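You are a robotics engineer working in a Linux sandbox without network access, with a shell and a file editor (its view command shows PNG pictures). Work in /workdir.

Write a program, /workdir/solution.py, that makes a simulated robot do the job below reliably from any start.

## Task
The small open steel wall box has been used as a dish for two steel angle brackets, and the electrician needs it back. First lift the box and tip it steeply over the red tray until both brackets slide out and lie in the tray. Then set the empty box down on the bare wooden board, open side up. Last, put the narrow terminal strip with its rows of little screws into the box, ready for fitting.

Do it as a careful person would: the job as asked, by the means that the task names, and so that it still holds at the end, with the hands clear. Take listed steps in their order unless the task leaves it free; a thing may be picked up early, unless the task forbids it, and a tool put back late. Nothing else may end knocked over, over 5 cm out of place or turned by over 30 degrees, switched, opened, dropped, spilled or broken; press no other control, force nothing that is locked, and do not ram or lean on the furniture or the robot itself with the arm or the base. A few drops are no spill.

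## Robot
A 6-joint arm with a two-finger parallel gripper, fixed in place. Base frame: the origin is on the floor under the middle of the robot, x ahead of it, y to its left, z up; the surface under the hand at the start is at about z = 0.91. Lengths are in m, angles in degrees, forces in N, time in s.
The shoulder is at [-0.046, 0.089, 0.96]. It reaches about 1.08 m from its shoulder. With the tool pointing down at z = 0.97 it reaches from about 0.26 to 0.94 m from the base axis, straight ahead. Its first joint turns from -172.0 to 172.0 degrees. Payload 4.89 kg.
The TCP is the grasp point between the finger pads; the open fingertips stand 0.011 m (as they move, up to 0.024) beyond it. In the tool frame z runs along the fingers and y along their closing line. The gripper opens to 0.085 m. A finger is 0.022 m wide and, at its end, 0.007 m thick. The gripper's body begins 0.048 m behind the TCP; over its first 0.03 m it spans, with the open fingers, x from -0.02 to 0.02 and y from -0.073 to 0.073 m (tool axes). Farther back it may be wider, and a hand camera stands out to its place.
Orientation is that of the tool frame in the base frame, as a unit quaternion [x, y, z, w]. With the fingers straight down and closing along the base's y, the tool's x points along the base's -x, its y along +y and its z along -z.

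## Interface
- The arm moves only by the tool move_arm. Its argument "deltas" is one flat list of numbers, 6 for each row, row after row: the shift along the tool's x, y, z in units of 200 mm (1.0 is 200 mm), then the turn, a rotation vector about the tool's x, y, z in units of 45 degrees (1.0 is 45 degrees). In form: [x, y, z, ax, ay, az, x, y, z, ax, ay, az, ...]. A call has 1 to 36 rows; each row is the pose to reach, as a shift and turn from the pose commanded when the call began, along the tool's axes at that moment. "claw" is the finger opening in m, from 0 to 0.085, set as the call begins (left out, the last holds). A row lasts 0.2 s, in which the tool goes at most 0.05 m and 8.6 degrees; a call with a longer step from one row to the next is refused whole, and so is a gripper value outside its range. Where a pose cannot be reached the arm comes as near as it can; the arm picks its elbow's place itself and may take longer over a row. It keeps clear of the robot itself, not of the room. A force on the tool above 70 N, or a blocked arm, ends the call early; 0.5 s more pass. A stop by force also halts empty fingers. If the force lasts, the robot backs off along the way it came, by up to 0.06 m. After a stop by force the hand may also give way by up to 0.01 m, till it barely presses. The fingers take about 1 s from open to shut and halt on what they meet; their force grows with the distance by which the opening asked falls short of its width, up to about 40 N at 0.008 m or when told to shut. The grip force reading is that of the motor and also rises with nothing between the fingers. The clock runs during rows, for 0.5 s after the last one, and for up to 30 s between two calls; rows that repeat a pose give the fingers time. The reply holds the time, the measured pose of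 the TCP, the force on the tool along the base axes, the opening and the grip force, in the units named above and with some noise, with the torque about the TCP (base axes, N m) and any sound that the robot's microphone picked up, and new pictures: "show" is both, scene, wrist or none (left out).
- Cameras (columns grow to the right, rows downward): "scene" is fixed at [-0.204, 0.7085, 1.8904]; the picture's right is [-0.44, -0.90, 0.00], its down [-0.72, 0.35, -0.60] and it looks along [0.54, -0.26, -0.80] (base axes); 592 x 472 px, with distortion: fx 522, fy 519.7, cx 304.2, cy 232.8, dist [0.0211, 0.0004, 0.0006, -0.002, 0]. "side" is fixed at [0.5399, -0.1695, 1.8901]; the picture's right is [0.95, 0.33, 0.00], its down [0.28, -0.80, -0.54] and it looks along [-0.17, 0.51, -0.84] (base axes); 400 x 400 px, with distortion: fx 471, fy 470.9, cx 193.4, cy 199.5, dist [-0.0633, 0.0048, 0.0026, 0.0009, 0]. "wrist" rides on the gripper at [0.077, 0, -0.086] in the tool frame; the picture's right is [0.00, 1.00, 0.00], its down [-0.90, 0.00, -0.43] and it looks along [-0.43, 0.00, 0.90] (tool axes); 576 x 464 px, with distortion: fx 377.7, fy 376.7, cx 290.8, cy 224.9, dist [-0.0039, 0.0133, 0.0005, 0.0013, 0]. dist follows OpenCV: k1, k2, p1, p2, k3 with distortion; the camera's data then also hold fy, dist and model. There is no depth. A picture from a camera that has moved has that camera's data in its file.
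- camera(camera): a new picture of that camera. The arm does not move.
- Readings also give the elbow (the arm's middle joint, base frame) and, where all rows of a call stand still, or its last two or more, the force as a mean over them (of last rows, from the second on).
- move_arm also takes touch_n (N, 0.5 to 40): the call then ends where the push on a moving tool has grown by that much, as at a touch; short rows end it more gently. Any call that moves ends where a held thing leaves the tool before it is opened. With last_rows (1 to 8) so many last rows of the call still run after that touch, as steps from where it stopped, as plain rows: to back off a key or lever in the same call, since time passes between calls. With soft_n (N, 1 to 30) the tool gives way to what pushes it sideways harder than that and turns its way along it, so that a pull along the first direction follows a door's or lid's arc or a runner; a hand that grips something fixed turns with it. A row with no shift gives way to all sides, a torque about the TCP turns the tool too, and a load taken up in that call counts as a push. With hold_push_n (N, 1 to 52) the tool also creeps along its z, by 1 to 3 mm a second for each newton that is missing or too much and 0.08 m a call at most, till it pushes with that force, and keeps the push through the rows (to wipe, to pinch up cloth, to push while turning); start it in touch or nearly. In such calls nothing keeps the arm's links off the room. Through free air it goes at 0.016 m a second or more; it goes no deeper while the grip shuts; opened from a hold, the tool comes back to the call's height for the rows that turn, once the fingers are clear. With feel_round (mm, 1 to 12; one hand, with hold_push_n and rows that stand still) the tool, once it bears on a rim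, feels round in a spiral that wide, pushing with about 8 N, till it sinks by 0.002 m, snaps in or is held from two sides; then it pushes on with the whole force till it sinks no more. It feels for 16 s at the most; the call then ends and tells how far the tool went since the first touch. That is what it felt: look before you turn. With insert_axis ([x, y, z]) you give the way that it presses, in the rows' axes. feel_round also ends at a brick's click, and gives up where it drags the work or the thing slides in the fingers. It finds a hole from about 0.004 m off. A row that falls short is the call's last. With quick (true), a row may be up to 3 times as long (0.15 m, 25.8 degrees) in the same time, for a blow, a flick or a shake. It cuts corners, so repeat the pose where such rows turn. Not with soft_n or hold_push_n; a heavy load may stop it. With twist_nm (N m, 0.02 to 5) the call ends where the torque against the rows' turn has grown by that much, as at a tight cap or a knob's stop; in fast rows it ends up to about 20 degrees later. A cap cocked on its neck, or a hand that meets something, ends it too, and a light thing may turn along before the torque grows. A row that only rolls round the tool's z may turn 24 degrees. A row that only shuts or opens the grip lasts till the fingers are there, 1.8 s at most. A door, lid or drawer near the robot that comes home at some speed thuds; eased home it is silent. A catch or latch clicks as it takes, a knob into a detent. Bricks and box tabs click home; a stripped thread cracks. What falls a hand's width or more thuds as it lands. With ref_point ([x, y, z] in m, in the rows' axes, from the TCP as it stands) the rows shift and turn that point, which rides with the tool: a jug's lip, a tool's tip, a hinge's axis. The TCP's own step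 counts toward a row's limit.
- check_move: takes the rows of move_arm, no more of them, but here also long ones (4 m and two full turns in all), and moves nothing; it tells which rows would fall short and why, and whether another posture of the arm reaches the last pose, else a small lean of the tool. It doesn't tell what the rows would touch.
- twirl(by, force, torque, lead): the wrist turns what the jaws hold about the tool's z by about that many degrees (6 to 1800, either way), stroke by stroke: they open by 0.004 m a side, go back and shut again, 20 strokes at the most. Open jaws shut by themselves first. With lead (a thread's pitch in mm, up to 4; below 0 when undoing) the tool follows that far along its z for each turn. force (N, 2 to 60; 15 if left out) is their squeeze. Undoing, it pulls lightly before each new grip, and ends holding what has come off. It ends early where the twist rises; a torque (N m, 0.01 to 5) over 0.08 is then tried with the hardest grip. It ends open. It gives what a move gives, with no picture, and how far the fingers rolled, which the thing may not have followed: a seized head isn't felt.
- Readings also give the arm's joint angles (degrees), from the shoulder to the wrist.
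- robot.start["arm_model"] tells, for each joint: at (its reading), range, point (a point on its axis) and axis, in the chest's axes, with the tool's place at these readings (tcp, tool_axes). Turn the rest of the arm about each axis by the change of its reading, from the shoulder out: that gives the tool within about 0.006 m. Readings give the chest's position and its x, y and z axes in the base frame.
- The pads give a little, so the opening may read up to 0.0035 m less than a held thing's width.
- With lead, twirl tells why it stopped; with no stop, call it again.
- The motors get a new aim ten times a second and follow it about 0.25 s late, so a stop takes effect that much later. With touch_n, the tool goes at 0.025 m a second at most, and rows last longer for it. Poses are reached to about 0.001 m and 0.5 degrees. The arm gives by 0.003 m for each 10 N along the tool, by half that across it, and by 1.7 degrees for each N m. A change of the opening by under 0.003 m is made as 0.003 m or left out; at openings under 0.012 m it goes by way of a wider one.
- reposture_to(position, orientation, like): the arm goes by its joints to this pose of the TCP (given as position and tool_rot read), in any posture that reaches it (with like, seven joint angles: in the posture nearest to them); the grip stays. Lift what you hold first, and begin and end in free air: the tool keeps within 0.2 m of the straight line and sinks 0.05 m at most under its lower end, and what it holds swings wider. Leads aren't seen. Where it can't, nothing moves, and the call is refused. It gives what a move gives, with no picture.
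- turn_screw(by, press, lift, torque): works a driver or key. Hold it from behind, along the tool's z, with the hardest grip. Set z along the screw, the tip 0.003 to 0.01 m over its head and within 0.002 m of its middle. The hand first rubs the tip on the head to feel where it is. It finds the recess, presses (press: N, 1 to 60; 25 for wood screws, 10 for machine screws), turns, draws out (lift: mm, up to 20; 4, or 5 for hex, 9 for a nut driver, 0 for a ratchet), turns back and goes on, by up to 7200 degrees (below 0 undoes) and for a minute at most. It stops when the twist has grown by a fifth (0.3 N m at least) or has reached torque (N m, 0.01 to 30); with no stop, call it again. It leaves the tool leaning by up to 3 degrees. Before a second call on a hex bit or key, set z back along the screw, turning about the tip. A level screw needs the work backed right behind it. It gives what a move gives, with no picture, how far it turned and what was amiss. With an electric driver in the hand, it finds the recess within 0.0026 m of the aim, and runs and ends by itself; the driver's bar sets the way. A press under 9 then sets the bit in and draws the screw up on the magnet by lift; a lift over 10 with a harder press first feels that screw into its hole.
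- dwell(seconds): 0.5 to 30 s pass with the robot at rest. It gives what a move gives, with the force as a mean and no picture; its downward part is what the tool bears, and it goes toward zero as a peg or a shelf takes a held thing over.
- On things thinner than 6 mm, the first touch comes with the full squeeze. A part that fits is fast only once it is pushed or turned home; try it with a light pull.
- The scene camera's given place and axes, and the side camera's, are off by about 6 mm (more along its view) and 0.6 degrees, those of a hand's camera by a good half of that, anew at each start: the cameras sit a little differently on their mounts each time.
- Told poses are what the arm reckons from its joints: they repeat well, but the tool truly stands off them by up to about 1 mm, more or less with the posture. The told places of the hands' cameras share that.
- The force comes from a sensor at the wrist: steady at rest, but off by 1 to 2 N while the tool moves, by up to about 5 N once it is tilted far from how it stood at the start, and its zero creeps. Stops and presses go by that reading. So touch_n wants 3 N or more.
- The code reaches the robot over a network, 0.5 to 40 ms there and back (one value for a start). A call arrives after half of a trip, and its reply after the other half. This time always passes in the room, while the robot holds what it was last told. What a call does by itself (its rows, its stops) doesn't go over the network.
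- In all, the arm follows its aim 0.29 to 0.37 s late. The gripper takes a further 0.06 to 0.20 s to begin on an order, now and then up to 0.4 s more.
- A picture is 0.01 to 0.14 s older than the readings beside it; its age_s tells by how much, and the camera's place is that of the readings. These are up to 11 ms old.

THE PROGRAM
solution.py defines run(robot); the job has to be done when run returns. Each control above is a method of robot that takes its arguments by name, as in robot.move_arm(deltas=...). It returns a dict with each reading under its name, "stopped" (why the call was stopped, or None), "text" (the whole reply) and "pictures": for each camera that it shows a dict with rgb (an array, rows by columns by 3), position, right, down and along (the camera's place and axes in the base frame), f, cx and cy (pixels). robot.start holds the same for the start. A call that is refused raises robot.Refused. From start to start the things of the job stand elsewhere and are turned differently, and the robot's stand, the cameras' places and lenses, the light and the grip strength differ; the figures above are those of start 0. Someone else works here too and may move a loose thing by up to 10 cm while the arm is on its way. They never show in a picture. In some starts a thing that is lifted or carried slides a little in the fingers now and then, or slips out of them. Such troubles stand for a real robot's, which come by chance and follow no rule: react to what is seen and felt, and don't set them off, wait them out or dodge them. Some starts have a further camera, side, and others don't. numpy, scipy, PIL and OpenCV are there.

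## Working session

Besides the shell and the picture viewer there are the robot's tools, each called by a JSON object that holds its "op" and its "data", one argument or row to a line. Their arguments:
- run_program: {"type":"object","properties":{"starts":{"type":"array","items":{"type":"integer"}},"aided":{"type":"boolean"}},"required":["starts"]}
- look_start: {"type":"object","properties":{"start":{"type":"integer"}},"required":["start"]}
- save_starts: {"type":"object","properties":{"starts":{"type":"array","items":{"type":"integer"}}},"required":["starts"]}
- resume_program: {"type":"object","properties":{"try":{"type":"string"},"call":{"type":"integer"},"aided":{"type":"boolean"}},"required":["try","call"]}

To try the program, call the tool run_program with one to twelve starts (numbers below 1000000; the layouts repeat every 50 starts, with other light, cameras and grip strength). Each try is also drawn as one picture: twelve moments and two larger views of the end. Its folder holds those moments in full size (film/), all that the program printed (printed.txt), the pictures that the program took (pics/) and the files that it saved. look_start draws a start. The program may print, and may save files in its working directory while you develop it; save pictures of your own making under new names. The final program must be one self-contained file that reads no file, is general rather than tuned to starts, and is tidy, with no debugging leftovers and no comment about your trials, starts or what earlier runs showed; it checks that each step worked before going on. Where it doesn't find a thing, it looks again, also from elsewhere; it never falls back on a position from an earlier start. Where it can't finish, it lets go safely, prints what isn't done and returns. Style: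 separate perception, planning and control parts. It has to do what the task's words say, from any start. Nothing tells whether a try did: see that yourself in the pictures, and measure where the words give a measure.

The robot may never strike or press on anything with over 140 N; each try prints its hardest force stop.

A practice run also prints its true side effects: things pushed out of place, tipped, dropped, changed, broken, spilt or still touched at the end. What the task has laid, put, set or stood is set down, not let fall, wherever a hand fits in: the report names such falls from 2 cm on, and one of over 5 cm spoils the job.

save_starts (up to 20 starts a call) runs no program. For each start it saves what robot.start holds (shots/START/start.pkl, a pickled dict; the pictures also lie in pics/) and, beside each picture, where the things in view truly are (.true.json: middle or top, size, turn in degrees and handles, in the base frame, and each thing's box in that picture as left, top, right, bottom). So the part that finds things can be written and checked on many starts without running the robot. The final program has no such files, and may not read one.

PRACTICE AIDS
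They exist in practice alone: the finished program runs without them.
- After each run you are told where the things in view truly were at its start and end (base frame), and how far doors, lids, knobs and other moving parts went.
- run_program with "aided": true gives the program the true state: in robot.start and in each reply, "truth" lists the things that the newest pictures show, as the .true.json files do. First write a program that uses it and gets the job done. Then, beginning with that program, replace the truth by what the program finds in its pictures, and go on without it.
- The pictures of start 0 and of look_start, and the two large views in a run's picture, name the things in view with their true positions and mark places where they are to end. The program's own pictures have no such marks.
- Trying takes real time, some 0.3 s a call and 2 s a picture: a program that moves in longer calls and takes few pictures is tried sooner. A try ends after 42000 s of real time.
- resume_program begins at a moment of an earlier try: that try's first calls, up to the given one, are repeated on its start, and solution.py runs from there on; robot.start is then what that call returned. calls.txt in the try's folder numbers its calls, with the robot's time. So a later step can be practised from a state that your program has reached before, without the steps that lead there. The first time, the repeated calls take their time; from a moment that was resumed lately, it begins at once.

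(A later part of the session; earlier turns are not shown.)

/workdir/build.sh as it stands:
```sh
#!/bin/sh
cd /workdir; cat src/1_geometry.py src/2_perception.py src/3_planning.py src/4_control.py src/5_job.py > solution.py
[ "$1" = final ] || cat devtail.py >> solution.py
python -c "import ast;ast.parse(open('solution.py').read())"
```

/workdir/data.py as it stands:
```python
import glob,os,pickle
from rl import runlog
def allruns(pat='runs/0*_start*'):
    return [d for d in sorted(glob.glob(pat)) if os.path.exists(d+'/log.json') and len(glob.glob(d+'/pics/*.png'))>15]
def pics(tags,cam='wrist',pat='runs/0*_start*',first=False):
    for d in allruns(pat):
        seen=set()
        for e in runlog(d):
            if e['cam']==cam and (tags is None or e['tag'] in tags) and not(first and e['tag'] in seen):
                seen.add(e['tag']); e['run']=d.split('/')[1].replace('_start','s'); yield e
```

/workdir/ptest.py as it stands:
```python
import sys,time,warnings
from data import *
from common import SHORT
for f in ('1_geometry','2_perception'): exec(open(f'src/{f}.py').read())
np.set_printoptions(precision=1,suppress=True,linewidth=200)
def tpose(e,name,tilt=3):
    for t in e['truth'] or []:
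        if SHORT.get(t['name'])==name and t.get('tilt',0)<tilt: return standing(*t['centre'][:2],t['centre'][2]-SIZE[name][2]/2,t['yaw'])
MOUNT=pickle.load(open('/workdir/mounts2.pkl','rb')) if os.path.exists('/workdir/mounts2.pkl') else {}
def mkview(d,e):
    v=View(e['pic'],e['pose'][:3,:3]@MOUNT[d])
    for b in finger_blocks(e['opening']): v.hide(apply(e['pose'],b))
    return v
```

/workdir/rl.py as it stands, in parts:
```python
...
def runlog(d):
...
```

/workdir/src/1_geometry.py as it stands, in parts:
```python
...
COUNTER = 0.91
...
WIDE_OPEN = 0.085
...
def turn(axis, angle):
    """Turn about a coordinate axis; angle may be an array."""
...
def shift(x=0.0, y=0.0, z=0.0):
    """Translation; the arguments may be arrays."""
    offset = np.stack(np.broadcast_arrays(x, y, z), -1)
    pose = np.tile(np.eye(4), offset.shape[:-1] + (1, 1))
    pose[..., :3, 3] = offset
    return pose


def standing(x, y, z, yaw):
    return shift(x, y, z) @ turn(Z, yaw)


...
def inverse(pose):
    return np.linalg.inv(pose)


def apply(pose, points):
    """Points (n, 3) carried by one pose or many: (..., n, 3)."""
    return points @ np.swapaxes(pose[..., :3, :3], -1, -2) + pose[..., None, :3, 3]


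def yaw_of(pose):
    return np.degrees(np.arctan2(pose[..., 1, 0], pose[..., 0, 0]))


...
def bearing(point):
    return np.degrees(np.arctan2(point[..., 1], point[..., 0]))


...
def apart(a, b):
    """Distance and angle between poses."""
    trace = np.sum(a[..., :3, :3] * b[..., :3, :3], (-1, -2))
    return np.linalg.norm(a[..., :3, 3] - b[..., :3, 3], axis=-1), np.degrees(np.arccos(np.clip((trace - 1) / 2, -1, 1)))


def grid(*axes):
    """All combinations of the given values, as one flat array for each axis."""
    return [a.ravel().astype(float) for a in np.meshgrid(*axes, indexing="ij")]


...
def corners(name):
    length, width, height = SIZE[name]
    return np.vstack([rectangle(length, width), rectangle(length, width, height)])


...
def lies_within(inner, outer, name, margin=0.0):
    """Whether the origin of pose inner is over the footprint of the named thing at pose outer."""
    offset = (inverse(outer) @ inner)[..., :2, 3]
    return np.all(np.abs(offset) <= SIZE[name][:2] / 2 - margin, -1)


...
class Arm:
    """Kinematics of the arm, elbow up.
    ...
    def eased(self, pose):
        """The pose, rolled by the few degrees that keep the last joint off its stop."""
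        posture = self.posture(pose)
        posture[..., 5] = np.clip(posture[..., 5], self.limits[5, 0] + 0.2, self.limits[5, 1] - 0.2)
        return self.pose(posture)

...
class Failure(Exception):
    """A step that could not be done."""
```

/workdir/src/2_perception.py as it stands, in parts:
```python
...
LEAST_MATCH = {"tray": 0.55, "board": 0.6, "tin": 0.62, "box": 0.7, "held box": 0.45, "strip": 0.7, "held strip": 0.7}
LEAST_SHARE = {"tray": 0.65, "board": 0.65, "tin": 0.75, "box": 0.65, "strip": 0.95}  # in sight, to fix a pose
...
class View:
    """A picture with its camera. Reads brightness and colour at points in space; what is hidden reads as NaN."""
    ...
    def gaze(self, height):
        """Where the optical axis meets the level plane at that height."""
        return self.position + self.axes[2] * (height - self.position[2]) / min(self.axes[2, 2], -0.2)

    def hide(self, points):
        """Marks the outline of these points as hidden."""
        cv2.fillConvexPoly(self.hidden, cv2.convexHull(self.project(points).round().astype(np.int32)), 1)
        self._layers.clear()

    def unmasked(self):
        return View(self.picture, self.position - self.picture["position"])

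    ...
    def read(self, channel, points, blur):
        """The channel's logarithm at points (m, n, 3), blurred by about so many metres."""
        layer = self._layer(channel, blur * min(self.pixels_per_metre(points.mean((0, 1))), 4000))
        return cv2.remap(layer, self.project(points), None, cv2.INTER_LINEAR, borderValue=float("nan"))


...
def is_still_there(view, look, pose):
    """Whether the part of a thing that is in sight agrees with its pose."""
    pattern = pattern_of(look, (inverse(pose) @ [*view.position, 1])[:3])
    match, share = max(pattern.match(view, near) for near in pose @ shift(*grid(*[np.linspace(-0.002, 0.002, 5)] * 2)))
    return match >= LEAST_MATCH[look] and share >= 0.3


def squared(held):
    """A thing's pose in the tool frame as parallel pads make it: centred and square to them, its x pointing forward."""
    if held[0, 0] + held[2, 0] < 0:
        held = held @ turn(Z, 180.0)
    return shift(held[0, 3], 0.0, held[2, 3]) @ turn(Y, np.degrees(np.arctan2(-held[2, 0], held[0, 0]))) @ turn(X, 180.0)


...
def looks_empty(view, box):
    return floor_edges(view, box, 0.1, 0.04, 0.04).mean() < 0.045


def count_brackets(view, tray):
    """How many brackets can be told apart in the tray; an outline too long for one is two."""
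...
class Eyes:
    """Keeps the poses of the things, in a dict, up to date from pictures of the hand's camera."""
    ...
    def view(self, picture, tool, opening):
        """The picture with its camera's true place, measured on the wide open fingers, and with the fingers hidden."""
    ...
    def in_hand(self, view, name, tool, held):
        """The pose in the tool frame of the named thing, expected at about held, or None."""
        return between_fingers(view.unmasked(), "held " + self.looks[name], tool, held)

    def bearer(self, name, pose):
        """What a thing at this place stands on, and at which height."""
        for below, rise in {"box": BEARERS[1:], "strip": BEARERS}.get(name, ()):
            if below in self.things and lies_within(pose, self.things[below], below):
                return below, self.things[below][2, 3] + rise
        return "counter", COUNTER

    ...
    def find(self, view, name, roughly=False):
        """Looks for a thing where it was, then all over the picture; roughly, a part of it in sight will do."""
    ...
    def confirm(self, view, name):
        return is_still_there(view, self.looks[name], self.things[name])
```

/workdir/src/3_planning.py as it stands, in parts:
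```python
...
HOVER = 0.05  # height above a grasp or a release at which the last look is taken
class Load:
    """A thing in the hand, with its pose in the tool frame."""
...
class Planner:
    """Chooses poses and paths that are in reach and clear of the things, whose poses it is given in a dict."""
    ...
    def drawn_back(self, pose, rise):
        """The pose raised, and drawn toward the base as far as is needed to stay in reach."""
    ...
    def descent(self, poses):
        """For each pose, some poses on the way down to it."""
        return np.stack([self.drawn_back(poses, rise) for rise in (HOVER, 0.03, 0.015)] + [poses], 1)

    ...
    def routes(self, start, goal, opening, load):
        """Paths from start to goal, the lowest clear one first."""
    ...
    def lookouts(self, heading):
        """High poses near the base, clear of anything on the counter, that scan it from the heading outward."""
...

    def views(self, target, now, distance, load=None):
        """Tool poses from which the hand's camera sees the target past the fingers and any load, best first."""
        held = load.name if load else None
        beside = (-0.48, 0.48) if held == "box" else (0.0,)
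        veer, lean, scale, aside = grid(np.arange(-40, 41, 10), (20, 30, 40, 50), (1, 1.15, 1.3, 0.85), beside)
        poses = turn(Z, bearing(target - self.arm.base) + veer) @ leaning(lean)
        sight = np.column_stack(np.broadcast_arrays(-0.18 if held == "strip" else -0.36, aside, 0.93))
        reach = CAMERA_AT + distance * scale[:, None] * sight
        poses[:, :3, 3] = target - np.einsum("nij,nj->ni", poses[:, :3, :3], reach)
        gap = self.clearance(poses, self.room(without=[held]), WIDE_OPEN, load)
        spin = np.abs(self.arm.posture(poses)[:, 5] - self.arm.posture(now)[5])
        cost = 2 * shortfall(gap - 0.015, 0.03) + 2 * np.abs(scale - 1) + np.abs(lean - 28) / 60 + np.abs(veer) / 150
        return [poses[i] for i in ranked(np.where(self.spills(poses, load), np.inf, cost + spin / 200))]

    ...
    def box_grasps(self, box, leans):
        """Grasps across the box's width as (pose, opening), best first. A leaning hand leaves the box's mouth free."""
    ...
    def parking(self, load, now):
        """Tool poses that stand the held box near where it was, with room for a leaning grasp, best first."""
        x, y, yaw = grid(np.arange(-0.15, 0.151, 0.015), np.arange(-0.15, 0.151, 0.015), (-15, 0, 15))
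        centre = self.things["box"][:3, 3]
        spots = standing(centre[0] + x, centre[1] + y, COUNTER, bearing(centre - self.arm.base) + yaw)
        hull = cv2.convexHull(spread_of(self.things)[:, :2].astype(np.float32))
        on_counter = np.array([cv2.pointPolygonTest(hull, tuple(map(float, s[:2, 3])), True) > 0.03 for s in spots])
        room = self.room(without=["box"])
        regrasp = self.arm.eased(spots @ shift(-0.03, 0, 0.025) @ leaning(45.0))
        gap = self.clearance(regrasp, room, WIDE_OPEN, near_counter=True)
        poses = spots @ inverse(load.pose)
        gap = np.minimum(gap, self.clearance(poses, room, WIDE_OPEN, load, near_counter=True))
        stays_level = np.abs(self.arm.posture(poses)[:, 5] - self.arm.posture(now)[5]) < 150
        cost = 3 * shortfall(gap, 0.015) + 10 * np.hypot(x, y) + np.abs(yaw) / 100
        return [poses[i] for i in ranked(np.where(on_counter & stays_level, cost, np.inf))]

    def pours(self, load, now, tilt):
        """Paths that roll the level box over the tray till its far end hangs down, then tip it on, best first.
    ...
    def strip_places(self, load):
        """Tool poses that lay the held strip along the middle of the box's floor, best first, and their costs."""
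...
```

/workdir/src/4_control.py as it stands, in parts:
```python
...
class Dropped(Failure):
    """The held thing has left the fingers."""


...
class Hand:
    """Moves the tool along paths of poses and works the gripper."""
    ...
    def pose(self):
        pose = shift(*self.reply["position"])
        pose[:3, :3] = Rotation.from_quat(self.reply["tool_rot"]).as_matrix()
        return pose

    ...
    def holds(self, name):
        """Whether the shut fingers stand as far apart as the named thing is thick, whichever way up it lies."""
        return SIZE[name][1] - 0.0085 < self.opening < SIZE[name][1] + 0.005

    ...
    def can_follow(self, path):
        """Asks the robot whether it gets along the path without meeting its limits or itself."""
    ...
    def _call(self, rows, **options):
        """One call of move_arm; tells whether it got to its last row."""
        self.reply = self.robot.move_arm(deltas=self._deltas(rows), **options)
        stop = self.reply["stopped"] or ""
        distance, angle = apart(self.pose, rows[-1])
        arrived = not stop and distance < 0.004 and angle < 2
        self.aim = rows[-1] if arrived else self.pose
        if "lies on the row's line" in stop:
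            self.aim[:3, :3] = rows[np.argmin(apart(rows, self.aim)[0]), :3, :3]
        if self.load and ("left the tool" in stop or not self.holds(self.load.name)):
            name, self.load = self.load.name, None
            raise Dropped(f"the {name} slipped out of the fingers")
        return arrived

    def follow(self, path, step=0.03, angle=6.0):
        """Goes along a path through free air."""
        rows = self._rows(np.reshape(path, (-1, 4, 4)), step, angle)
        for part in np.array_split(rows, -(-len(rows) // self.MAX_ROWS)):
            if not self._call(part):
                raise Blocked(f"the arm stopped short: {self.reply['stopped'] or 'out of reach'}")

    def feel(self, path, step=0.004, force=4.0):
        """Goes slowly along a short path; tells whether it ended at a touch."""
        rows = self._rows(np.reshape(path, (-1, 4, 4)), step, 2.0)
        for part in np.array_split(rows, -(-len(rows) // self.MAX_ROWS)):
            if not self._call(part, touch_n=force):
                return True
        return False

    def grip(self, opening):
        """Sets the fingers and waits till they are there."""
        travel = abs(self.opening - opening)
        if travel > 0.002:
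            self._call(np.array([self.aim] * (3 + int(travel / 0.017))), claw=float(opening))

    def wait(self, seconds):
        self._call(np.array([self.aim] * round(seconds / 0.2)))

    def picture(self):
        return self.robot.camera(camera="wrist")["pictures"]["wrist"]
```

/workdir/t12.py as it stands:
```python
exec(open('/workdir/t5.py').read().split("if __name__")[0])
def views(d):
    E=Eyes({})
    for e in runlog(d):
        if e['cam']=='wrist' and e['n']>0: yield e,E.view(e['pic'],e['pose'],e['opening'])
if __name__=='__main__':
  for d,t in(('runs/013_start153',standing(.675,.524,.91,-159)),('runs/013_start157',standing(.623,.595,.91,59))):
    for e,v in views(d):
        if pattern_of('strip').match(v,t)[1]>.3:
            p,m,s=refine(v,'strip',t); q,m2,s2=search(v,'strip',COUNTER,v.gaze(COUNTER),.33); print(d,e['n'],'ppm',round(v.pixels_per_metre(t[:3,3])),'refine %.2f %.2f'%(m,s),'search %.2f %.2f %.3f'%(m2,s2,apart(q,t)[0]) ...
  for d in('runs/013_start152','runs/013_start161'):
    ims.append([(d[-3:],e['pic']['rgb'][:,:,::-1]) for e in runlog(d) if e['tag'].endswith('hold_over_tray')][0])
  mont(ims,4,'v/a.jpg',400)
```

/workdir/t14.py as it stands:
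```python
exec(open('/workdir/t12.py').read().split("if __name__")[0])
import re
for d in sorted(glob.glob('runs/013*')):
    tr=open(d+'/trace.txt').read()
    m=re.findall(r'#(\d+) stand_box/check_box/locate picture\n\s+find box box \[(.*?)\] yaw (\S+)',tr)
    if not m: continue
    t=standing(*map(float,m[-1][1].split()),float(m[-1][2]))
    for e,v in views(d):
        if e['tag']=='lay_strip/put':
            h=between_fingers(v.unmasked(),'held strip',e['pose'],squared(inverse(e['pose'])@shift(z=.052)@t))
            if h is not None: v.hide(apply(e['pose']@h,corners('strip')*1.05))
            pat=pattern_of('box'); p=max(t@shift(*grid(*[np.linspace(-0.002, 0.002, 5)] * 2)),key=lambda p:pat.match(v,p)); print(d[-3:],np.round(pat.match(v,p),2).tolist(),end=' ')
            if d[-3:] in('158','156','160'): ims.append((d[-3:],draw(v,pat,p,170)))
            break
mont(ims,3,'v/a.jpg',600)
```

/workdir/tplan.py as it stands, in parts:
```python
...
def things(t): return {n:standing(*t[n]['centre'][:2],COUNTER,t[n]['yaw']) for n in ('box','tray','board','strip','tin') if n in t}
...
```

View /workdir/v/a.jpg

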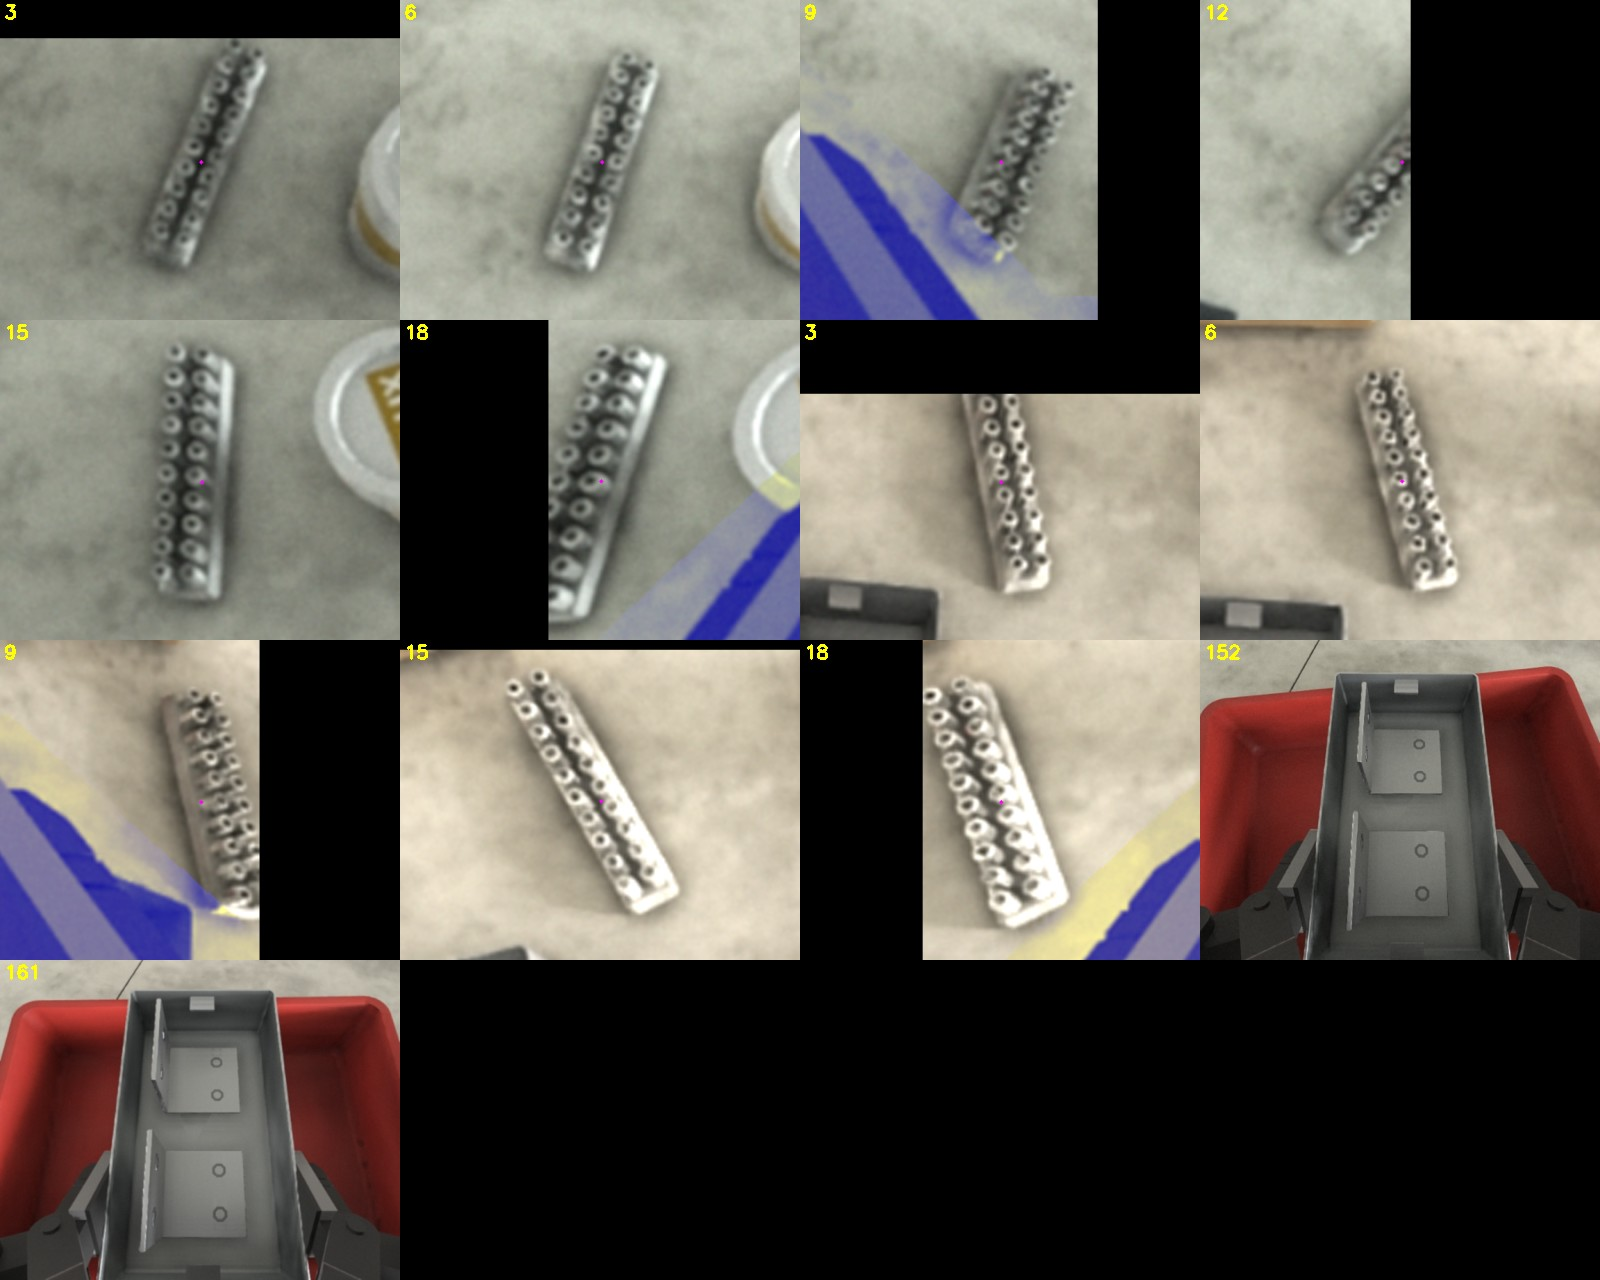

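```bash
cd /workdir && python - <<'E'
a=open('t5.py').read().split("if __name__")[0]
open('lib.py','w').write(a+'''
def views(d):
    E=Eyes({})
    for e in runlog(d):
        if e['cam']=='wrist' and e['n']>0: yield e,E.view(e['pic'],e['pose'],e['opening'])
''')
s=open('data.py').read().replace("def allruns(pat='runs/0*_start*'):\n    return [d for d in sorted(glob.glob(pat)) if ","def allruns(pat='runs/0*_start*'):\n    return [d for d in sorted(glob.glob(pat)) if d<'runs/011' and ")
open('data.py','w').write(s)
s=open('t14.py').read().split('\n',1)[1]; open('t14.py','w').write("exec(open('/workdir/lib.py').read())\n"+s)
E
python t4.py strip; python t14.py
```

```text
strip n 184 ok 66 match pct [0.84, 0.91, 0.95, 1.0] err rms [1.3 1.  0.4] time 1.16
  worst false: ['010_start11#24 m1.00 s0.70 e-9,-0,1 ts0.80', '010_start22#12 m1.00 s0.80 e-9,-1,-0 ts0.90', '010_start22#4 m0.86 s0.73 e-28,-2,1 ts0.65', '009_start13#7 m0.51 s0.71 e-418,-375,-20 ts0.00', '010_start28#6 m0.51 s0.81 e670,177,-46 ts0.00']
  missed 1 ['010_start22#12 m1.00 s0.80 e-9,-1,-0 ts0.90']
150 [1.0, 0.38] 151 [1.0, 0.29] 154 [1.0, 0.41] 155 [0.96, 0.34] 156 [1.0, 0.35] 158 [1.0, 0.29] 159 [1.0, 0.36] 160 [0.99, 0.28] 
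```

```bash
cd /workdir && python - <<'E'
s=open('src/2_perception.py').read()
s=s.replace("return match >= LEAST_MATCH[look] and share >= 0.3","return match >= LEAST_MATCH[look] and share >= 0.15")
open('src/2_perception.py','w').write(s)

s=open('src/3_planning.py').read()
s=s.replace('''for rise in (HOVER, 0.03, 0.015)] + [poses], 1)''','''for rise in (HOVER, 0.03, 0.015)] + [poses], -3)''')
s=s.replace('''    def views(self, target''','''    def sweep(self, heading, start):
        """Points that cover the counter in front of the wall, in the order of their distance from start."""
        reach, veer = grid((0.56, 0.74, 0.92), np.arange(-45, 46, 18))
        points = (standing(*self.arm.base[:2], COUNTER, heading + veer) @ shift(reach))[:, :3, 3]
        room = self.room()
        points = points[np.min(room.wall - points @ room.normals.T, -1) > -0.1]
        return points[np.argsort(np.linalg.norm(points - start, axis=1))]

    def views(self, target''')
s=s.replace("np.arange(-0.15, 0.151, 0.015), np.arange(-0.15, 0.151, 0.015)","np.arange(-0.24, 0.241, 0.015), np.arange(-0.24, 0.241, 0.015)")
open('src/3_planning.py','w').write(s)

s=open('src/4_control.py').read()
s=s.replace('''    """The held thing has left the fingers."""
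''','''    """The held thing has left the fingers, at about this pose."""

    def __init__(self, name, pose):
        super().__init__(f"the {name} slipped out of the fingers")
        self.name, self.pose = name, pose
''')
s=s.replace('''            name, self.load = self.load.name, None
            raise Dropped(f"the {name} slipped out of the fingers")''','''            load, self.load = self.load, None
            raise Dropped(load.name, self.pose @ load.pose)''')
open('src/4_control.py','w').write(s)
E
cat > src/5_job.py <<'E'

# ======================================================================================================================
# The job
# ======================================================================================================================

VIEWING_DISTANCE = {"box": 0.27, "tray": 0.35, "board": 0.29, "strip": 0.26}
TRIES = 5  # of one approach
SETBACKS = 8  # in the whole job


class NoWay(Failure):
    """None of the planned moves can be made."""


def has_moved(before, after):
    distance, angle = apart(before, after)
    return distance > 0.005 or angle > 4


class Job:
    """The steps of the job, each with its checks, built from looking, picking and putting."""

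    def __init__(self, robot):
        self.things = {}
        self.arm, self.hand, self.eyes = Arm(robot.start), Hand(robot), Eyes(self.things)
        self.planner = Planner(self.arm, self.things)
        self.heading = bearing(View(robot.start["pictures"]["scene"]).gaze(COUNTER) - self.arm.base)
        self.view = None  # the newest one

    # ---- moving and looking

    def go(self, plans, path_of=np.array):
        """Goes to the beginning of the first plan whose path the arm can follow, and gives that plan."""
        for plan in plans[:25]:
            path = path_of(plan).reshape(-1, 4, 4)
            for route in self.planner.routes(self.hand.aim, path[0], self.hand.opening, self.hand.load)[:3]:
                if self.hand.can_follow(np.vstack([route, path])):
                    self.hand.follow(route)
                    return plan
        raise NoWay("there is no clear way for the arm")

    def look(self):
        """Takes a picture, and measures in it how the load now lies in the fingers."""
        tool, load = self.hand.pose, self.hand.load
        self.view = self.eyes.view(self.hand.picture(), tool, self.hand.opening)
        if load:
            held = self.eyes.in_hand(self.view, load.name, tool, load.pose)
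            if held is not None:
                load.pose = squared(held)
            self.view.hide(apply(tool @ load.pose, corners(load.name) * 1.05))

    def look_from(self, poses):
        """Takes a picture from the first of the poses that the arm can get to; tells whether there was one."""
        try:
            self.go(poses)
        except NoWay:
            return False
        if not self.hand.load:
            self.hand.grip(WIDE_OPEN)
        self.look()
        return True

    def look_at(self, point, distance):
        distance *= 1.3 if self.hand.load else 1.0
        return self.look_from(self.planner.views(point, self.hand.aim, distance, self.hand.load))

    def sees(self, name):
        """Whether the newest picture shows where the thing is. Past a load, a part of it in its place will do."""
        return self.eyes.find(self.view, name) or (self.hand.load is not None and self.eyes.confirm(self.view, name))

    def survey(self):
        """Scans the counter from high up until it knows roughly where everything is."""
        for lookout in self.planner.lookouts(self.heading):
            missing = [name for name in LEAST_SHARE if name not in self.things]
            if missing and self.look_from([lookout]):
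                for name in missing:
                    self.eyes.find(self.view, name, roughly=True)

    def inspect(self, name):
        """Looks at a thing's place, if need be from several distances; tells whether its pose is now known."""
        for farther in (1.0, 1.35, 0.85):
            if self.look_at(self.things[name][:3, 3], farther * VIEWING_DISTANCE[name]):
                if self.sees(name):
                    return True
                self.eyes.find(self.view, name, roughly=True)
        return False

    def locate(self, name):
        """Takes a close look at a thing. Where it is not, searches the counter from near, then from high up."""
        if name in self.things and self.inspect(name):
            return
        points = self.planner.sweep(self.heading, self.things.get(name, self.hand.aim)[:3, 3]) if "board" in self.things else []
        near = (self.look_at(point, 0.3) for point in points)
        high = (self.look_from([lookout]) for lookout in self.planner.lookouts(self.heading))
        for looked in itertools.chain(near, high):
            if looked and self.eyes.find(self.view, name, roughly=True) and self.inspect(name):
                return
        raise Failure(f"the {name} is nowhere to be seen")

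    # ---- picking and putting

    def pick(self, name, grasps_for):
        """Takes a located thing with the best of the grasps that the function gives for its pose, and lifts it."""
        for _ in range(TRIES):
            planned = self.things[name]
            grasps = grasps_for(planned)
            if not grasps:
                raise Failure(f"there is no room for the hand at the {name}")
            self.hand.grip(grasps[0][1])
            grasp, opening = self.go(grasps, lambda plan: self.planner.descent(plan[0]))
            self.hand.grip(opening)
            self.look()
            if not self.sees(name):
                self.locate(name)
            elif not has_moved(planned, self.things[name]):
                if self.close_on(name, self.arm.eased(self.things[name] @ inverse(planned) @ grasp)):
                    return
        raise Failure(f"the fingers did not get hold of the {name}")

    def close_on(self, name, grasp):
        """From over the grasp goes down, shuts the fingers if the thing is between them, and rises again."""
        descent, opening = self.planner.descent(grasp), self.hand.opening
        if not self.hand.feel(descent):
            self.look()
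            expected = squared(inverse(self.hand.pose) @ self.things[name])
            held = self.eyes.in_hand(self.view, name, self.hand.pose, expected)
            if held is not None and apart(held, expected)[0] < 0.009:
                self.hand.grip(0.0)
                if self.hand.holds(name):
                    self.hand.load = Load(name, expected)
                    self.hand.follow(self.planner.drawn_back(grasp, HOVER + 0.02), step=0.015)
                    return True
                self.hand.grip(opening)
        self.hand.follow(descent[0], step=0.015)
        return False

    def carry(self, plans_for, path_of, target, located=False):
        """Brings the load to the beginning of the best plan, until it and the target are where that plan has them."""
        load = self.hand.load
        for _ in range(TRIES):
            held, there = load.pose, self.things.get(target)
            plan = self.go(plans_for(load), path_of)
            self.look()
            if target and not (self.sees(target) or located):
                self.locate(target)
                located = True
            elif not has_moved(held, load.pose) and not (target and has_moved(there, self.things[target])):
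                return plan
        raise Failure(f"the {load.name} does not stay put in the fingers")

    def put(self, places_for, bearer=None, located=False):
        """Sets the load down by touch at the best of the tool poses that the function gives for it, and lets go."""
        load = self.hand.load
        place = self.carry(places_for, self.planner.descent, bearer, located)
        descent, below = self.planner.descent(place), shift(z=-0.012) @ place
        touched = self.hand.feel(np.vstack([descent[:3], below[None]]), step=0.003)
        if touched and self.hand.pose[2, 3] > place[2, 3] + 0.003:  # a jolt can pass for a touch
            touched = self.hand.feel(below, step=0.002)
        if touched and self.hand.pose[2, 3] < place[2, 3] + 0.012:
            self.let_go()
        self.hand.follow([pose for pose in descent[2::-1] if pose[2, 3] > self.hand.pose[2, 3] - 0.01], step=0.012)
        if self.hand.load:
            raise Failure(f"the {load.name} did not come to rest at the height expected")

    def let_go(self):
        load, self.hand.load = self.hand.load, None
        self.expect(load.name, self.hand.pose @ load.pose)
        self.hand.grip(min(self.hand.opening + (0.008 if load.name == "strip" else 0.02), WIDE_OPEN))

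    def expect(self, name, pose):
        """Takes it, until it is seen, that a thing has come to rest under this pose."""
        self.things[name] = standing(*pose[:2, 3], self.eyes.bearer(name, pose)[1], yaw_of(pose))

    def take_box(self):
        """Takes the box with a leaning hand; where there is no room for that, stands it at a freer place first."""
        self.locate("box")
        if not self.planner.box_grasps(self.things["box"], (45.0,)):
            self.pick("box", lambda box: self.planner.box_grasps(box, (25.0, 15.0, 5.0)))
            self.put(lambda load: self.planner.parking(load, self.hand.aim))
            self.locate("box")
        self.pick("box", lambda box: self.planner.box_grasps(box, (45.0,)))

    # ---- the steps

    def empty_box(self):
        if not self.hand.load:
            self.locate("board")
            self.locate("tray")
            self.take_box()
        for tilt in (118.0, 135.0, 150.0):
            roll, tip = self.carry(lambda load: self.planner.pours(load, self.hand.aim, tilt), np.vstack, "tray")
            self.hand.follow(roll, step=0.02)
            self.hand.follow(tip, step=0.008, angle=2.0)
            self.hand.wait(0.6)
            self.hand.follow(np.vstack([tip[::-1], roll[::-1]]), step=0.02)
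            self.look()
            if looks_empty(self.view.unmasked(), self.hand.pose @ self.hand.load.pose):
                self.planner.box_full = False
                return
        raise Failure("the brackets did not come out of the box")

    def stand_box(self):
        if not self.hand.load:
            self.take_box()
        self.locate("board")
        self.put(self.planner.box_places, "board", located=True)
        self.check_box()

    def check_box(self):
        self.locate("box")
        if not lies_within(self.things["box"], self.things["board"], "board", margin=0.015):
            raise Failure("the box does not stand on the board")

    def lay_strip(self):
        if not self.hand.load:
            self.locate("strip")
            self.pick("strip", self.planner.strip_grasps)
        self.put(lambda load: [pose for pose, _ in self.planner.strip_places(load)], "box")
        self.check_box()
        if not self.sees("strip"):
            self.locate("strip")
        if self.eyes.bearer("strip", self.things["strip"])[0] != "box":
            raise Failure("the strip does not lie in the box")

    def check_tray(self):
        self.locate("tray")
        print("brackets", count_brackets(self.view, self.things["tray"]))

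    def stand_clear(self):
        """Sets down what is still in the hand, where it was taken if possible, and moves the hand up and away."""
        if self.hand.load:
            try:
                self.put(lambda load: [self.things[load.name] @ turn(Z, end) @ inverse(load.pose) for end in (0.0, 180.0)])
            except Failure:
                if self.hand.load:
                    self.hand.feel(shift(z=COUNTER - self.hand.aim[2, 3]) @ self.hand.aim)
                    self.let_go()
        self.go([self.planner.drawn_back(self.hand.aim, rise) for rise in (0.06, 0.03, 0.0)])

    def run(self):
        undone = [
            ("tip the brackets into the tray", self.empty_box),
            ("stand the box on the board", self.stand_box),
            ("lay the strip in the box", self.lay_strip),
            ("make sure of the brackets in the tray", self.check_tray),
        ]
        self.survey()
        setbacks = 0
        while undone and setbacks < SETBACKS:
            what, step = undone[0]
            try:
                step()
                undone.pop(0)
            except Failure as failure:
                print(f"Setback while trying to {what}: {failure}.")
                setbacks += 1
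                if isinstance(failure, Dropped):
                    self.expect(failure.name, failure.pose)
        if undone:
            print("Not done:", "; ".join(what for what, _ in undone))
            self.stand_clear()


def run(robot):
    Job(robot).run()
E
./build.sh
```

```text
(no output)
```

{"op": "run_program", "data": {
  "starts": [152,153,157,161,162,163,164,165,166,167,168,169]
}}

```text
start 152: the program ran to its end; ended at 135 s after 80 calls; force stops 0; side effects: none; picture: runs/014_start152/film.png
truly, at the start (base frame, m): double back box middle [0.45, 0.492, 0.926], turned 45.0 degrees; odds tray middle [0.494, 0.829, 0.94], turned 160.0 degrees; angle bracket middle [0.429, 0.471, 0.934], turned 45.0 degrees; angle bracket middle [0.471, 0.513, 0.934], turned 45.0 degrees; bare skirting sample middle [0.721, 0.664, 0.919], turned 26.0 degrees; terminal strip middle [0.568, 0.409, 0.918], turned -80.0 degrees
truly, at the end (base frame, m): double back box middle [0.72, 0.666, 0.944], turned 26.0 degrees; odds tray middle [0.492, 0.826, 0.94], turned 160.0 degrees; angle bracket middle [0.439, 0.896, 0.934], turned -125.0 degrees; angle bracket middle [0.51, 0.777, 0.934], turned 20.0 degrees; bare skirting sample middle [0.721, 0.664, 0.919], turned 26.0 degrees; terminal strip middle [0.72, 0.665, 0.94], turned 26.0 degrees; far top drawer middle [0.533, 0.651, 0.759], slid to 0.0 (shut 0.0, open 0.42); tin of flux middle [0.683, 0.457, 0.932], turned 45.0 degrees
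truly, parts that move: far top drawer slides from 0 (shut) to 420 (open) mm: 0 at the start, 0 to 0 on the way, 0 at the end; far middle drawer slides from 0 (shut) to 420 (open) mm: 0 at the start, 0 to 0 on the way, 0 at the end
brackets 3

start 153: the program ran to its end; ended at 1516 s after 882 calls; force stops 0; side effects: none; picture: runs/014_start153/film.png
truly, at the start (base frame, m): double back box middle [0.483, 0.479, 0.926], turned 45.0 degrees; odds tray middle [0.291, 0.678, 0.94], turned 28.0 degrees; angle bracket middle [0.462, 0.457, 0.934], turned 45.0 degrees; angle bracket middle [0.504, 0.5, 0.934], turned 45.0 degrees; bare skirting sample middle [0.799, 0.737, 0.919], turned 130.0 degrees; terminal strip middle [0.675, 0.524, 0.918], turned -159.0 degrees
truly, at the end (base frame, m): double back box middle [0.784, 0.722, 0.944], turned 95.0 degrees; odds tray middle [0.291, 0.677, 0.94], turned 28.0 degrees; angle bracket middle [0.234, 0.636, 0.934], turned -128.0 degrees; angle bracket middle [0.291, 0.678, 0.934], turned -64.0 degrees; bare skirting sample middle [0.799, 0.737, 0.919], turned 130.0 degrees; terminal strip middle [0.647, 0.686, 0.92], turned 142.0 degrees; tin of flux middle [0.716, 0.443, 0.932], turned 45.0 degrees; far top drawer middle [0.497, 0.615, 0.759], slid to 0.0 (shut 0.0, open 0.42)
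truly, parts that move: far top drawer slides from 0 (shut) to 420 (open) mm: 0 at the start, 0 to 0 on the way, 0 at the end; oven mode dial turns from 0 (shut) to 270 (open) degrees: 0 at the start, 0 to 0 on the way, 0 at the end; far middle drawer slides from 0 (shut) to 420 (open) mm: 0 at the start, 0 to 0 on the way, 0 at the end; oven temperature dial turns from 0 (shut) to 260 (open) degrees: 0 at the start, 0 to 0 on the way, 0 at the end; ceramic hob front left knob turns from 0 (shut) to 270 (open) degrees: 0 at the start, 0 to 0 on the way, 0 at the end; ceramic hob back left knob turns from 0 (shut) to 270 (open) degrees: 0 at the start, 0 to 0 on the way, 0 at the end; ceramic hob back right knob turns from 0 (shut) to 270 (open) degrees: 0 at the start, 0 to 0 on the way, 0 at the end; ceramic hob front right knob turns from 0 (shut) to 270 (open) degrees: 0 at the start, 0 to 0 on the way, 0 at the end
Setback while trying to lay the strip in the box: the strip slipped out of the fingers.
Setback while trying to lay the strip in the box: the strip is nowhere to be seen.
Setback while trying to lay the strip in the box: there is no room for the hand at the strip.
Setback while trying to lay the strip in the box: the arm stopped short: out of reach.
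Setback while trying to lay the strip in the box: the arm stopped short: out of reach.
Setback while trying to lay the strip in the box: the arm stopped short: out of reach.
Setback while trying to lay the strip in the box: the arm stopped short: out of reach.
Setback while trying to lay the strip in the box: the arm stopped short: out of reach.
Not done: lay the strip in the box; make sure of the brackets in the tray

start 157: the program ran to its end; ended at 112 s after 70 calls; force stops 0; side effects: none; picture: runs/014_start157/film.png
truly, at the start (base frame, m): double back box middle [0.486, 0.546, 0.926], turned 45.0 degrees; odds tray middle [0.226, 0.769, 0.94], turned 30.0 degrees; angle bracket middle [0.465, 0.525, 0.934], turned 45.0 degrees; angle bracket middle [0.507, 0.568, 0.934], turned 45.0 degrees; bare skirting sample middle [0.68, 0.749, 0.919], turned -130.0 degrees; terminal strip middle [0.623, 0.595, 0.918], turned 59.0 degrees
truly, at the end (base frame, m): double back box middle [0.681, 0.744, 0.944], turned 50.0 degrees; odds tray middle [0.227, 0.769, 0.94], turned 30.0 degrees; angle bracket middle [0.176, 0.671, 0.934], turned 23.0 degrees; angle bracket middle [0.188, 0.685, 0.936], turned -79.0 degrees; bare skirting sample middle [0.68, 0.749, 0.919], turned -130.0 degrees; terminal strip middle [0.681, 0.743, 0.94], turned 50.0 degrees
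truly, parts that move: far top drawer slides from 0 (shut) to 420 (open) mm: 0 at the start, 0 to 0 on the way, 0 at the end; oven mode dial turns from 0 (shut) to 270 (open) degrees: 0 at the start, 0 to 0 on the way, 0 at the end; far middle drawer slides from 0 (shut) to 420 (open) mm: 0 at the start, 0 to 0 on the way, 0 at the end
brackets 2

start 161: the program ran to its end; ended at 143 s after 93 calls; force stops 0; side effects: none; picture: runs/014_start161/film.png
truly, at the start (base frame, m): double back box middle [0.356, -0.323, 0.926], turned -45.0 degrees; odds tray middle [0.69, -0.266, 0.94], turned -112.0 degrees; angle bracket middle [0.334, -0.302, 0.934], turned -45.0 degrees; angle bracket middle [0.377, -0.344, 0.934], turned -45.0 degrees; bare skirting sample middle [0.59, -0.626, 0.919], turned -42.0 degrees; terminal strip middle [0.266, -0.406, 0.918], turned -64.0 degrees; tin of flux middle [0.32, -0.556, 0.932], turned -45.0 degrees
truly, at the end (base frame, m): double back box middle [0.592, -0.625, 0.944], turned -43.0 degrees; odds tray middle [0.686, -0.265, 0.94], turned -111.0 degrees; angle bracket middle [0.733, -0.213, 0.934], turned 32.0 degrees; angle bracket middle [0.636, -0.247, 0.934], turned -87.0 degrees; bare skirting sample middle [0.59, -0.626, 0.919], turned -42.0 degrees; terminal strip middle [0.592, -0.625, 0.94], turned -42.0 degrees; far top drawer middle [0.509, -0.32, 0.759], slid to 0.0 (shut 0.0, open 0.42)
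truly, parts that move: far top drawer slides from 0 (shut) to 420 (open) mm: 0 at the start, 0 to 0 on the way, 0 at the end; oven mode dial turns from 0 (shut) to 270 (open) degrees: 0 at the start, 0 to 0 on the way, 0 at the end; far middle drawer slides from 0 (shut) to 420 (open) mm: 0 at the start, 0 to 0 on the way, 0 at the end
brackets 2

start 162: the program ran to its end; ended at 131 s after 82 calls; force stops 0; side effects: none; picture: runs/014_start162/film.png
truly, at the start (base frame, m): double back box middle [0.524, 0.508, 0.926], turned 45.0 degrees; odds tray middle [0.343, 0.777, 0.94], turned -24.0 degrees; angle bracket middle [0.503, 0.487, 0.934], turned 45.0 degrees; angle bracket middle [0.545, 0.53, 0.934], turned 45.0 degrees; bare skirting sample middle [0.705, 0.787, 0.919], turned -92.0 degrees; terminal strip middle [0.592, 0.36, 0.918], turned 151.0 degrees
truly, at the end (base frame, m): double back box middle [0.703, 0.787, 0.944], turned 88.0 degrees; odds tray middle [0.345, 0.775, 0.94], turned -23.0 degrees; angle bracket middle [0.417, 0.697, 0.934], turned 46.0 degrees; angle bracket middle [0.337, 0.713, 0.934], turned -1.0 degrees; bare skirting sample middle [0.705, 0.787, 0.919], turned -92.0 degrees; terminal strip middle [0.701, 0.786, 0.94], turned 88.0 degrees; far top drawer middle [0.533, 0.651, 0.759], slid to 0.0 (shut 0.0, open 0.42)
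truly, parts that move: far top drawer slides from 0 (shut) to 420 (open) mm: 0 at the start, 0 to 0 on the way, 0 at the end; oven mode dial turns from 0 (shut) to 270 (open) degrees: 0 at the start, 0 to 0 on the way, 0 at the end; far middle drawer slides from 0 (shut) to 420 (open) mm: 0 at the start, 0 to 0 on the way, 0 at the end
brackets 2

start 163: the program ran to its end; ended at 96 s after 58 calls; force stops 0; side effects: none; picture: runs/014_start163/film.png
truly, at the start (base frame, m): double back box middle [0.475, 0.629, 0.926], turned 45.0 degrees; odds tray middle [0.339, 0.726, 0.94], turned 55.0 degrees; angle bracket middle [0.453, 0.607, 0.934], turned 45.0 degrees; angle bracket middle [0.496, 0.65, 0.934], turned 45.0 degrees; bare skirting sample middle [0.695, 0.848, 0.919], turned 92.0 degrees; terminal strip middle [0.735, 0.5, 0.918], turned -115.0 degrees
truly, at the end (base frame, m): double back box middle [0.474, 0.628, 0.926], turned -135.0 degrees; odds tray middle [0.339, 0.726, 0.94], turned 55.0 degrees; angle bracket middle [0.495, 0.649, 0.934], turned -135.0 degrees; angle bracket middle [0.453, 0.607, 0.934], turned -134.0 degrees; bare skirting sample middle [0.695, 0.848, 0.919], turned 92.0 degrees; terminal strip middle [0.735, 0.5, 0.918], turned -115.0 degrees; tin of flux middle [0.708, 0.593, 0.932], turned 45.0 degrees
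Setback while trying to tip the brackets into the tray: there is no clear way for the arm.
Setback while trying to tip the brackets into the tray: there is no clear way for the arm.
Setback while trying to tip the brackets into the tray: there is no clear way for the arm.
Setback while trying to tip the brackets into the tray: there is no clear way for the arm.
Setback while trying to tip the brackets into the tray: there is no clear way for the arm.
Setback while trying to tip the brackets into the tray: there is no clear way for the arm.
Setback while trying to tip the brackets into the tray: there is no clear way for the arm.
Setback while trying to tip the brackets into the tray: there is no clear way for the arm.
Not done: tip the brackets into the tray; stand the box on the board; lay the strip in the box; make sure of the brackets in the tray

start 164: the program ran to its end; ended at 120 s after 74 calls; force stops 0; side effects: none; picture: runs/014_start164/film.png
truly, at the start (base frame, m): double back box middle [0.406, 0.59, 0.926], turned 45.0 degrees; odds tray middle [0.289, 0.73, 0.94], turned 41.0 degrees; angle bracket middle [0.385, 0.568, 0.934], turned 45.0 degrees; angle bracket middle [0.427, 0.611, 0.934], turned 45.0 degrees; bare skirting sample middle [0.606, 0.682, 0.919], turned -141.0 degrees; terminal strip middle [0.525, 0.495, 0.918], turned 166.0 degrees
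truly, at the end (base frame, m): double back box middle [0.604, 0.681, 0.944], turned 34.0 degrees; odds tray middle [0.287, 0.728, 0.94], turned 41.0 degrees; angle bracket middle [0.254, 0.632, 0.934], turned -53.0 degrees; angle bracket middle [0.252, 0.696, 0.934], turned -178.0 degrees; bare skirting sample middle [0.606, 0.682, 0.919], turned -141.0 degrees; terminal strip middle [0.605, 0.68, 0.94], turned -146.0 degrees
truly, parts that move: far middle drawer slides from 0 (shut) to 420 (open) mm: 0 at the start, 0 to 0 on the way, 0 at the end
brackets 2

start 165: the program ran to its end; ended at 116 s after 70 calls; force stops 0; side effects: none; picture: runs/014_start165/film.png
truly, at the start (base frame, m): double back box middle [0.547, 0.485, 0.926], turned 45.0 degrees; odds tray middle [0.345, 0.783, 0.94], turned 2.0 degrees; angle bracket middle [0.526, 0.464, 0.934], turned 45.0 degrees; angle bracket middle [0.569, 0.506, 0.934], turned 45.0 degrees; bare skirting sample middle [0.81, 0.695, 0.919], turned 72.0 degrees; terminal strip middle [0.603, 0.423, 0.918], turned -124.0 degrees
truly, at the end (base frame, m): double back box middle [0.809, 0.697, 0.944], turned 71.0 degrees; odds tray middle [0.345, 0.782, 0.94], turned 3.0 degrees; angle bracket middle [0.351, 0.724, 0.934], turned 140.0 degrees; angle bracket middle [0.369, 0.722, 0.936], turned 84.0 degrees; bare skirting sample middle [0.81, 0.695, 0.919], turned 72.0 degrees; terminal strip middle [0.809, 0.696, 0.94], turned -109.0 degrees; far top drawer middle [0.533, 0.651, 0.759], slid to 0.0 (shut 0.0, open 0.42)
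truly, parts that move: far top drawer slides from 0 (shut) to 420 (open) mm: 0 at the start, 0 to 0 on the way, 0 at the end; oven mode dial turns from 0 (shut) to 270 (open) degrees: 0 at the start, 0 to 0 on the way, 0 at the end; far middle drawer slides from 0 (shut) to 420 (open) mm: 0 at the start, 0 to 0 on the way, 0 at the end
brackets 2

start 166: the program ran to its end; ended at 152 s after 84 calls; force stops 0; side effects: none; picture: runs/014_start166/film.png
truly, at the start (base frame, m): double back box middle [0.472, 0.49, 0.926], turned 45.0 degrees; odds tray middle [0.279, 0.649, 0.94], turned 178.0 degrees; angle bracket middle [0.451, 0.469, 0.934], turned 45.0 degrees; angle bracket middle [0.493, 0.511, 0.934], turned 45.0 degrees; bare skirting sample middle [0.883, 0.635, 0.919], turned -57.0 degrees; terminal strip middle [0.709, 0.553, 0.918], turned -49.0 degrees
truly, at the end (base frame, m): double back box middle [0.867, 0.623, 0.944], turned 88.0 degrees; odds tray middle [0.279, 0.648, 0.94], turned 178.0 degrees; angle bracket middle [0.25, 0.591, 0.934], turned -66.0 degrees; angle bracket middle [0.26, 0.596, 0.936], turned -98.0 degrees; bare skirting sample middle [0.883, 0.635, 0.919], turned -57.0 degrees; terminal strip middle [0.865, 0.617, 0.94], turned 88.0 degrees
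truly, parts that move: far top drawer slides from 0 (shut) to 420 (open) mm: 0 at the start, 0 to 0 on the way, 0 at the end; far middle drawer slides from 0 (shut) to 420 (open) mm: 0 at the start, 0 to 0 on the way, 0 at the end
brackets 1

start 167: the program ran to its end; ended at 149 s after 88 calls; force stops 0; side effects: none; picture: runs/014_start167/film.png
truly, at the start (base frame, m): double back box middle [0.53, 0.26, 0.926], turned 0.0 degrees; odds tray middle [0.644, 0.472, 0.94], turned 175.0 degrees; angle bracket middle [0.5, 0.26, 0.934], turned 0.0 degrees; angle bracket middle [0.56, 0.26, 0.934], turned 0.0 degrees; bare skirting sample middle [0.908, 0.305, 0.919], turned -19.0 degrees; terminal strip middle [0.602, 0.069, 0.918], turned 96.0 degrees
truly, at the end (base frame, m): double back box middle [0.904, 0.306, 0.944], turned -19.0 degrees; odds tray middle [0.643, 0.472, 0.94], turned 175.0 degrees; angle bracket middle [0.576, 0.496, 0.934], turned 146.0 degrees; angle bracket middle [0.666, 0.439, 0.934], turned 15.0 degrees; bare skirting sample middle [0.908, 0.305, 0.919], turned -19.0 degrees; terminal strip middle [0.903, 0.306, 0.94], turned 161.0 degrees; far top drawer middle [0.637, 0.283, 0.759], slid to 0.0 (shut 0.0, open 0.42); tin of flux middle [0.67, 0.07, 0.932], turned 0.0 degrees
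truly, parts that move: far top drawer slides from 0 (shut) to 420 (open) mm: 0 at the start, 0 to 0 on the way, 0 at the end; oven mode dial turns from 0 (shut) to 270 (open) degrees: 0 at the start, 0 to 0 on the way, 0 at the end; ceramic hob back left knob turns from 0 (shut) to 270 (open) degrees: 0 at the start, 0 to 0 on the way, 0 at the end; ceramic hob front left knob turns from 0 (shut) to 270 (open) degrees: 0 at the start, 0 to 0 on the way, 0 at the end; ceramic hob back right knob turns from 0 (shut) to 270 (open) degrees: 0 at the start, 0 to 0 on the way, 0 at the end; ceramic hob front right knob turns from 0 (shut) to 270 (open) degrees: 0 at the start, 0 to 0 on the way, 0 at the end; oven temperature dial turns from 0 (shut) to 260 (open) degrees: 0 at the start, 0 to 0 on the way, 0 at the end; far middle drawer slides from 0 (shut) to 420 (open) mm: 0 at the start, 0 to 0 on the way, 0 at the end
brackets 2

start 168: the program ran to its end; ended at 119 s after 74 calls; force stops 0; side effects: none; picture: runs/014_start168/film.png
truly, at the start (base frame, m): double back box middle [0.496, -0.253, 0.926], turned -45.0 degrees; odds tray middle [0.742, -0.265, 0.94], turned -53.0 degrees; angle bracket middle [0.475, -0.232, 0.934], turned -45.0 degrees; angle bracket middle [0.518, -0.274, 0.934], turned -45.0 degrees; bare skirting sample middle [0.654, -0.541, 0.919], turned 149.0 degrees; terminal strip middle [0.404, -0.565, 0.918], turned -132.0 degrees
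truly, at the end (base frame, m): double back box middle [0.655, -0.54, 0.944], turned -31.0 degrees; odds tray middle [0.741, -0.263, 0.94], turned -53.0 degrees; angle bracket middle [0.66, -0.229, 0.934], turned 46.0 degrees; angle bracket middle [0.736, -0.292, 0.934], turned 65.0 degrees; bare skirting sample middle [0.654, -0.541, 0.919], turned 149.0 degrees; terminal strip middle [0.655, -0.541, 0.94], turned 148.0 degrees; tin of flux middle [0.461, -0.486, 0.932], turned -45.0 degrees; far top drawer middle [0.509, -0.391, 0.759], slid to 0.0 (shut 0.0, open 0.42)
truly, parts that move: far top drawer slides from 0 (shut) to 420 (open) mm: 0 at the start, 0 to 0 on the way, 0 at the end; far middle drawer slides from 0 (shut) to 420 (open) mm: 0 at the start, 0 to 0 on the way, 0 at the end; oven mode dial turns from 0 (shut) to 270 (open) degrees: 0 at the start, 0 to 0 on the way, 0 at the end
brackets 2

start 169: the program ran to its end; ended at 151 s after 82 calls; force stops 0; side effects: none; picture: runs/014_start169/film.png
truly, at the start (base frame, m): double back box middle [0.435, 0.597, 0.926], turned 45.0 degrees; odds tray middle [0.398, 0.892, 0.94], turned -27.0 degrees; angle bracket middle [0.414, 0.576, 0.934], turned 45.0 degrees; angle bracket middle [0.456, 0.619, 0.934], turned 45.0 degrees; bare skirting sample middle [0.813, 0.642, 0.919], turned -126.0 degrees; terminal strip middle [0.55, 0.517, 0.918], turned -47.0 degrees
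truly, at the end (base frame, m): double back box middle [0.811, 0.641, 0.944], turned 55.0 degrees; odds tray middle [0.398, 0.89, 0.94], turned -27.0 degrees; angle bracket middle [0.416, 0.846, 0.934], turned 99.0 degrees; angle bracket middle [0.332, 0.887, 0.915], turned 77.0 degrees; bare skirting sample middle [0.813, 0.642, 0.919], turned -126.0 degrees; terminal strip middle [0.811, 0.64, 0.94], turned -125.0 degrees; far top drawer middle [0.497, 0.686, 0.759], slid to 0.0 (shut 0.0, open 0.42); tin of flux middle [0.668, 0.562, 0.932], turned 45.0 degrees
truly, parts that move: far top drawer slides from 0 (shut) to 420 (open) mm: 0 at the start, 0 to 0 on the way, 0 at the end; far middle drawer slides from 0 (shut) to 420 (open) mm: 0 at the start, 0 to 0 on the way, 0 at the end; corner socket right switch turns from -7 (shut) to 7 (open) degrees: -7 at the start, -7 to -7 on the way, -7 at the end; oven mode dial turns from 0 (shut) to 270 (open) degrees: 0 at the start, 0 to 0 on the way, 0 at the end
brackets 6
```

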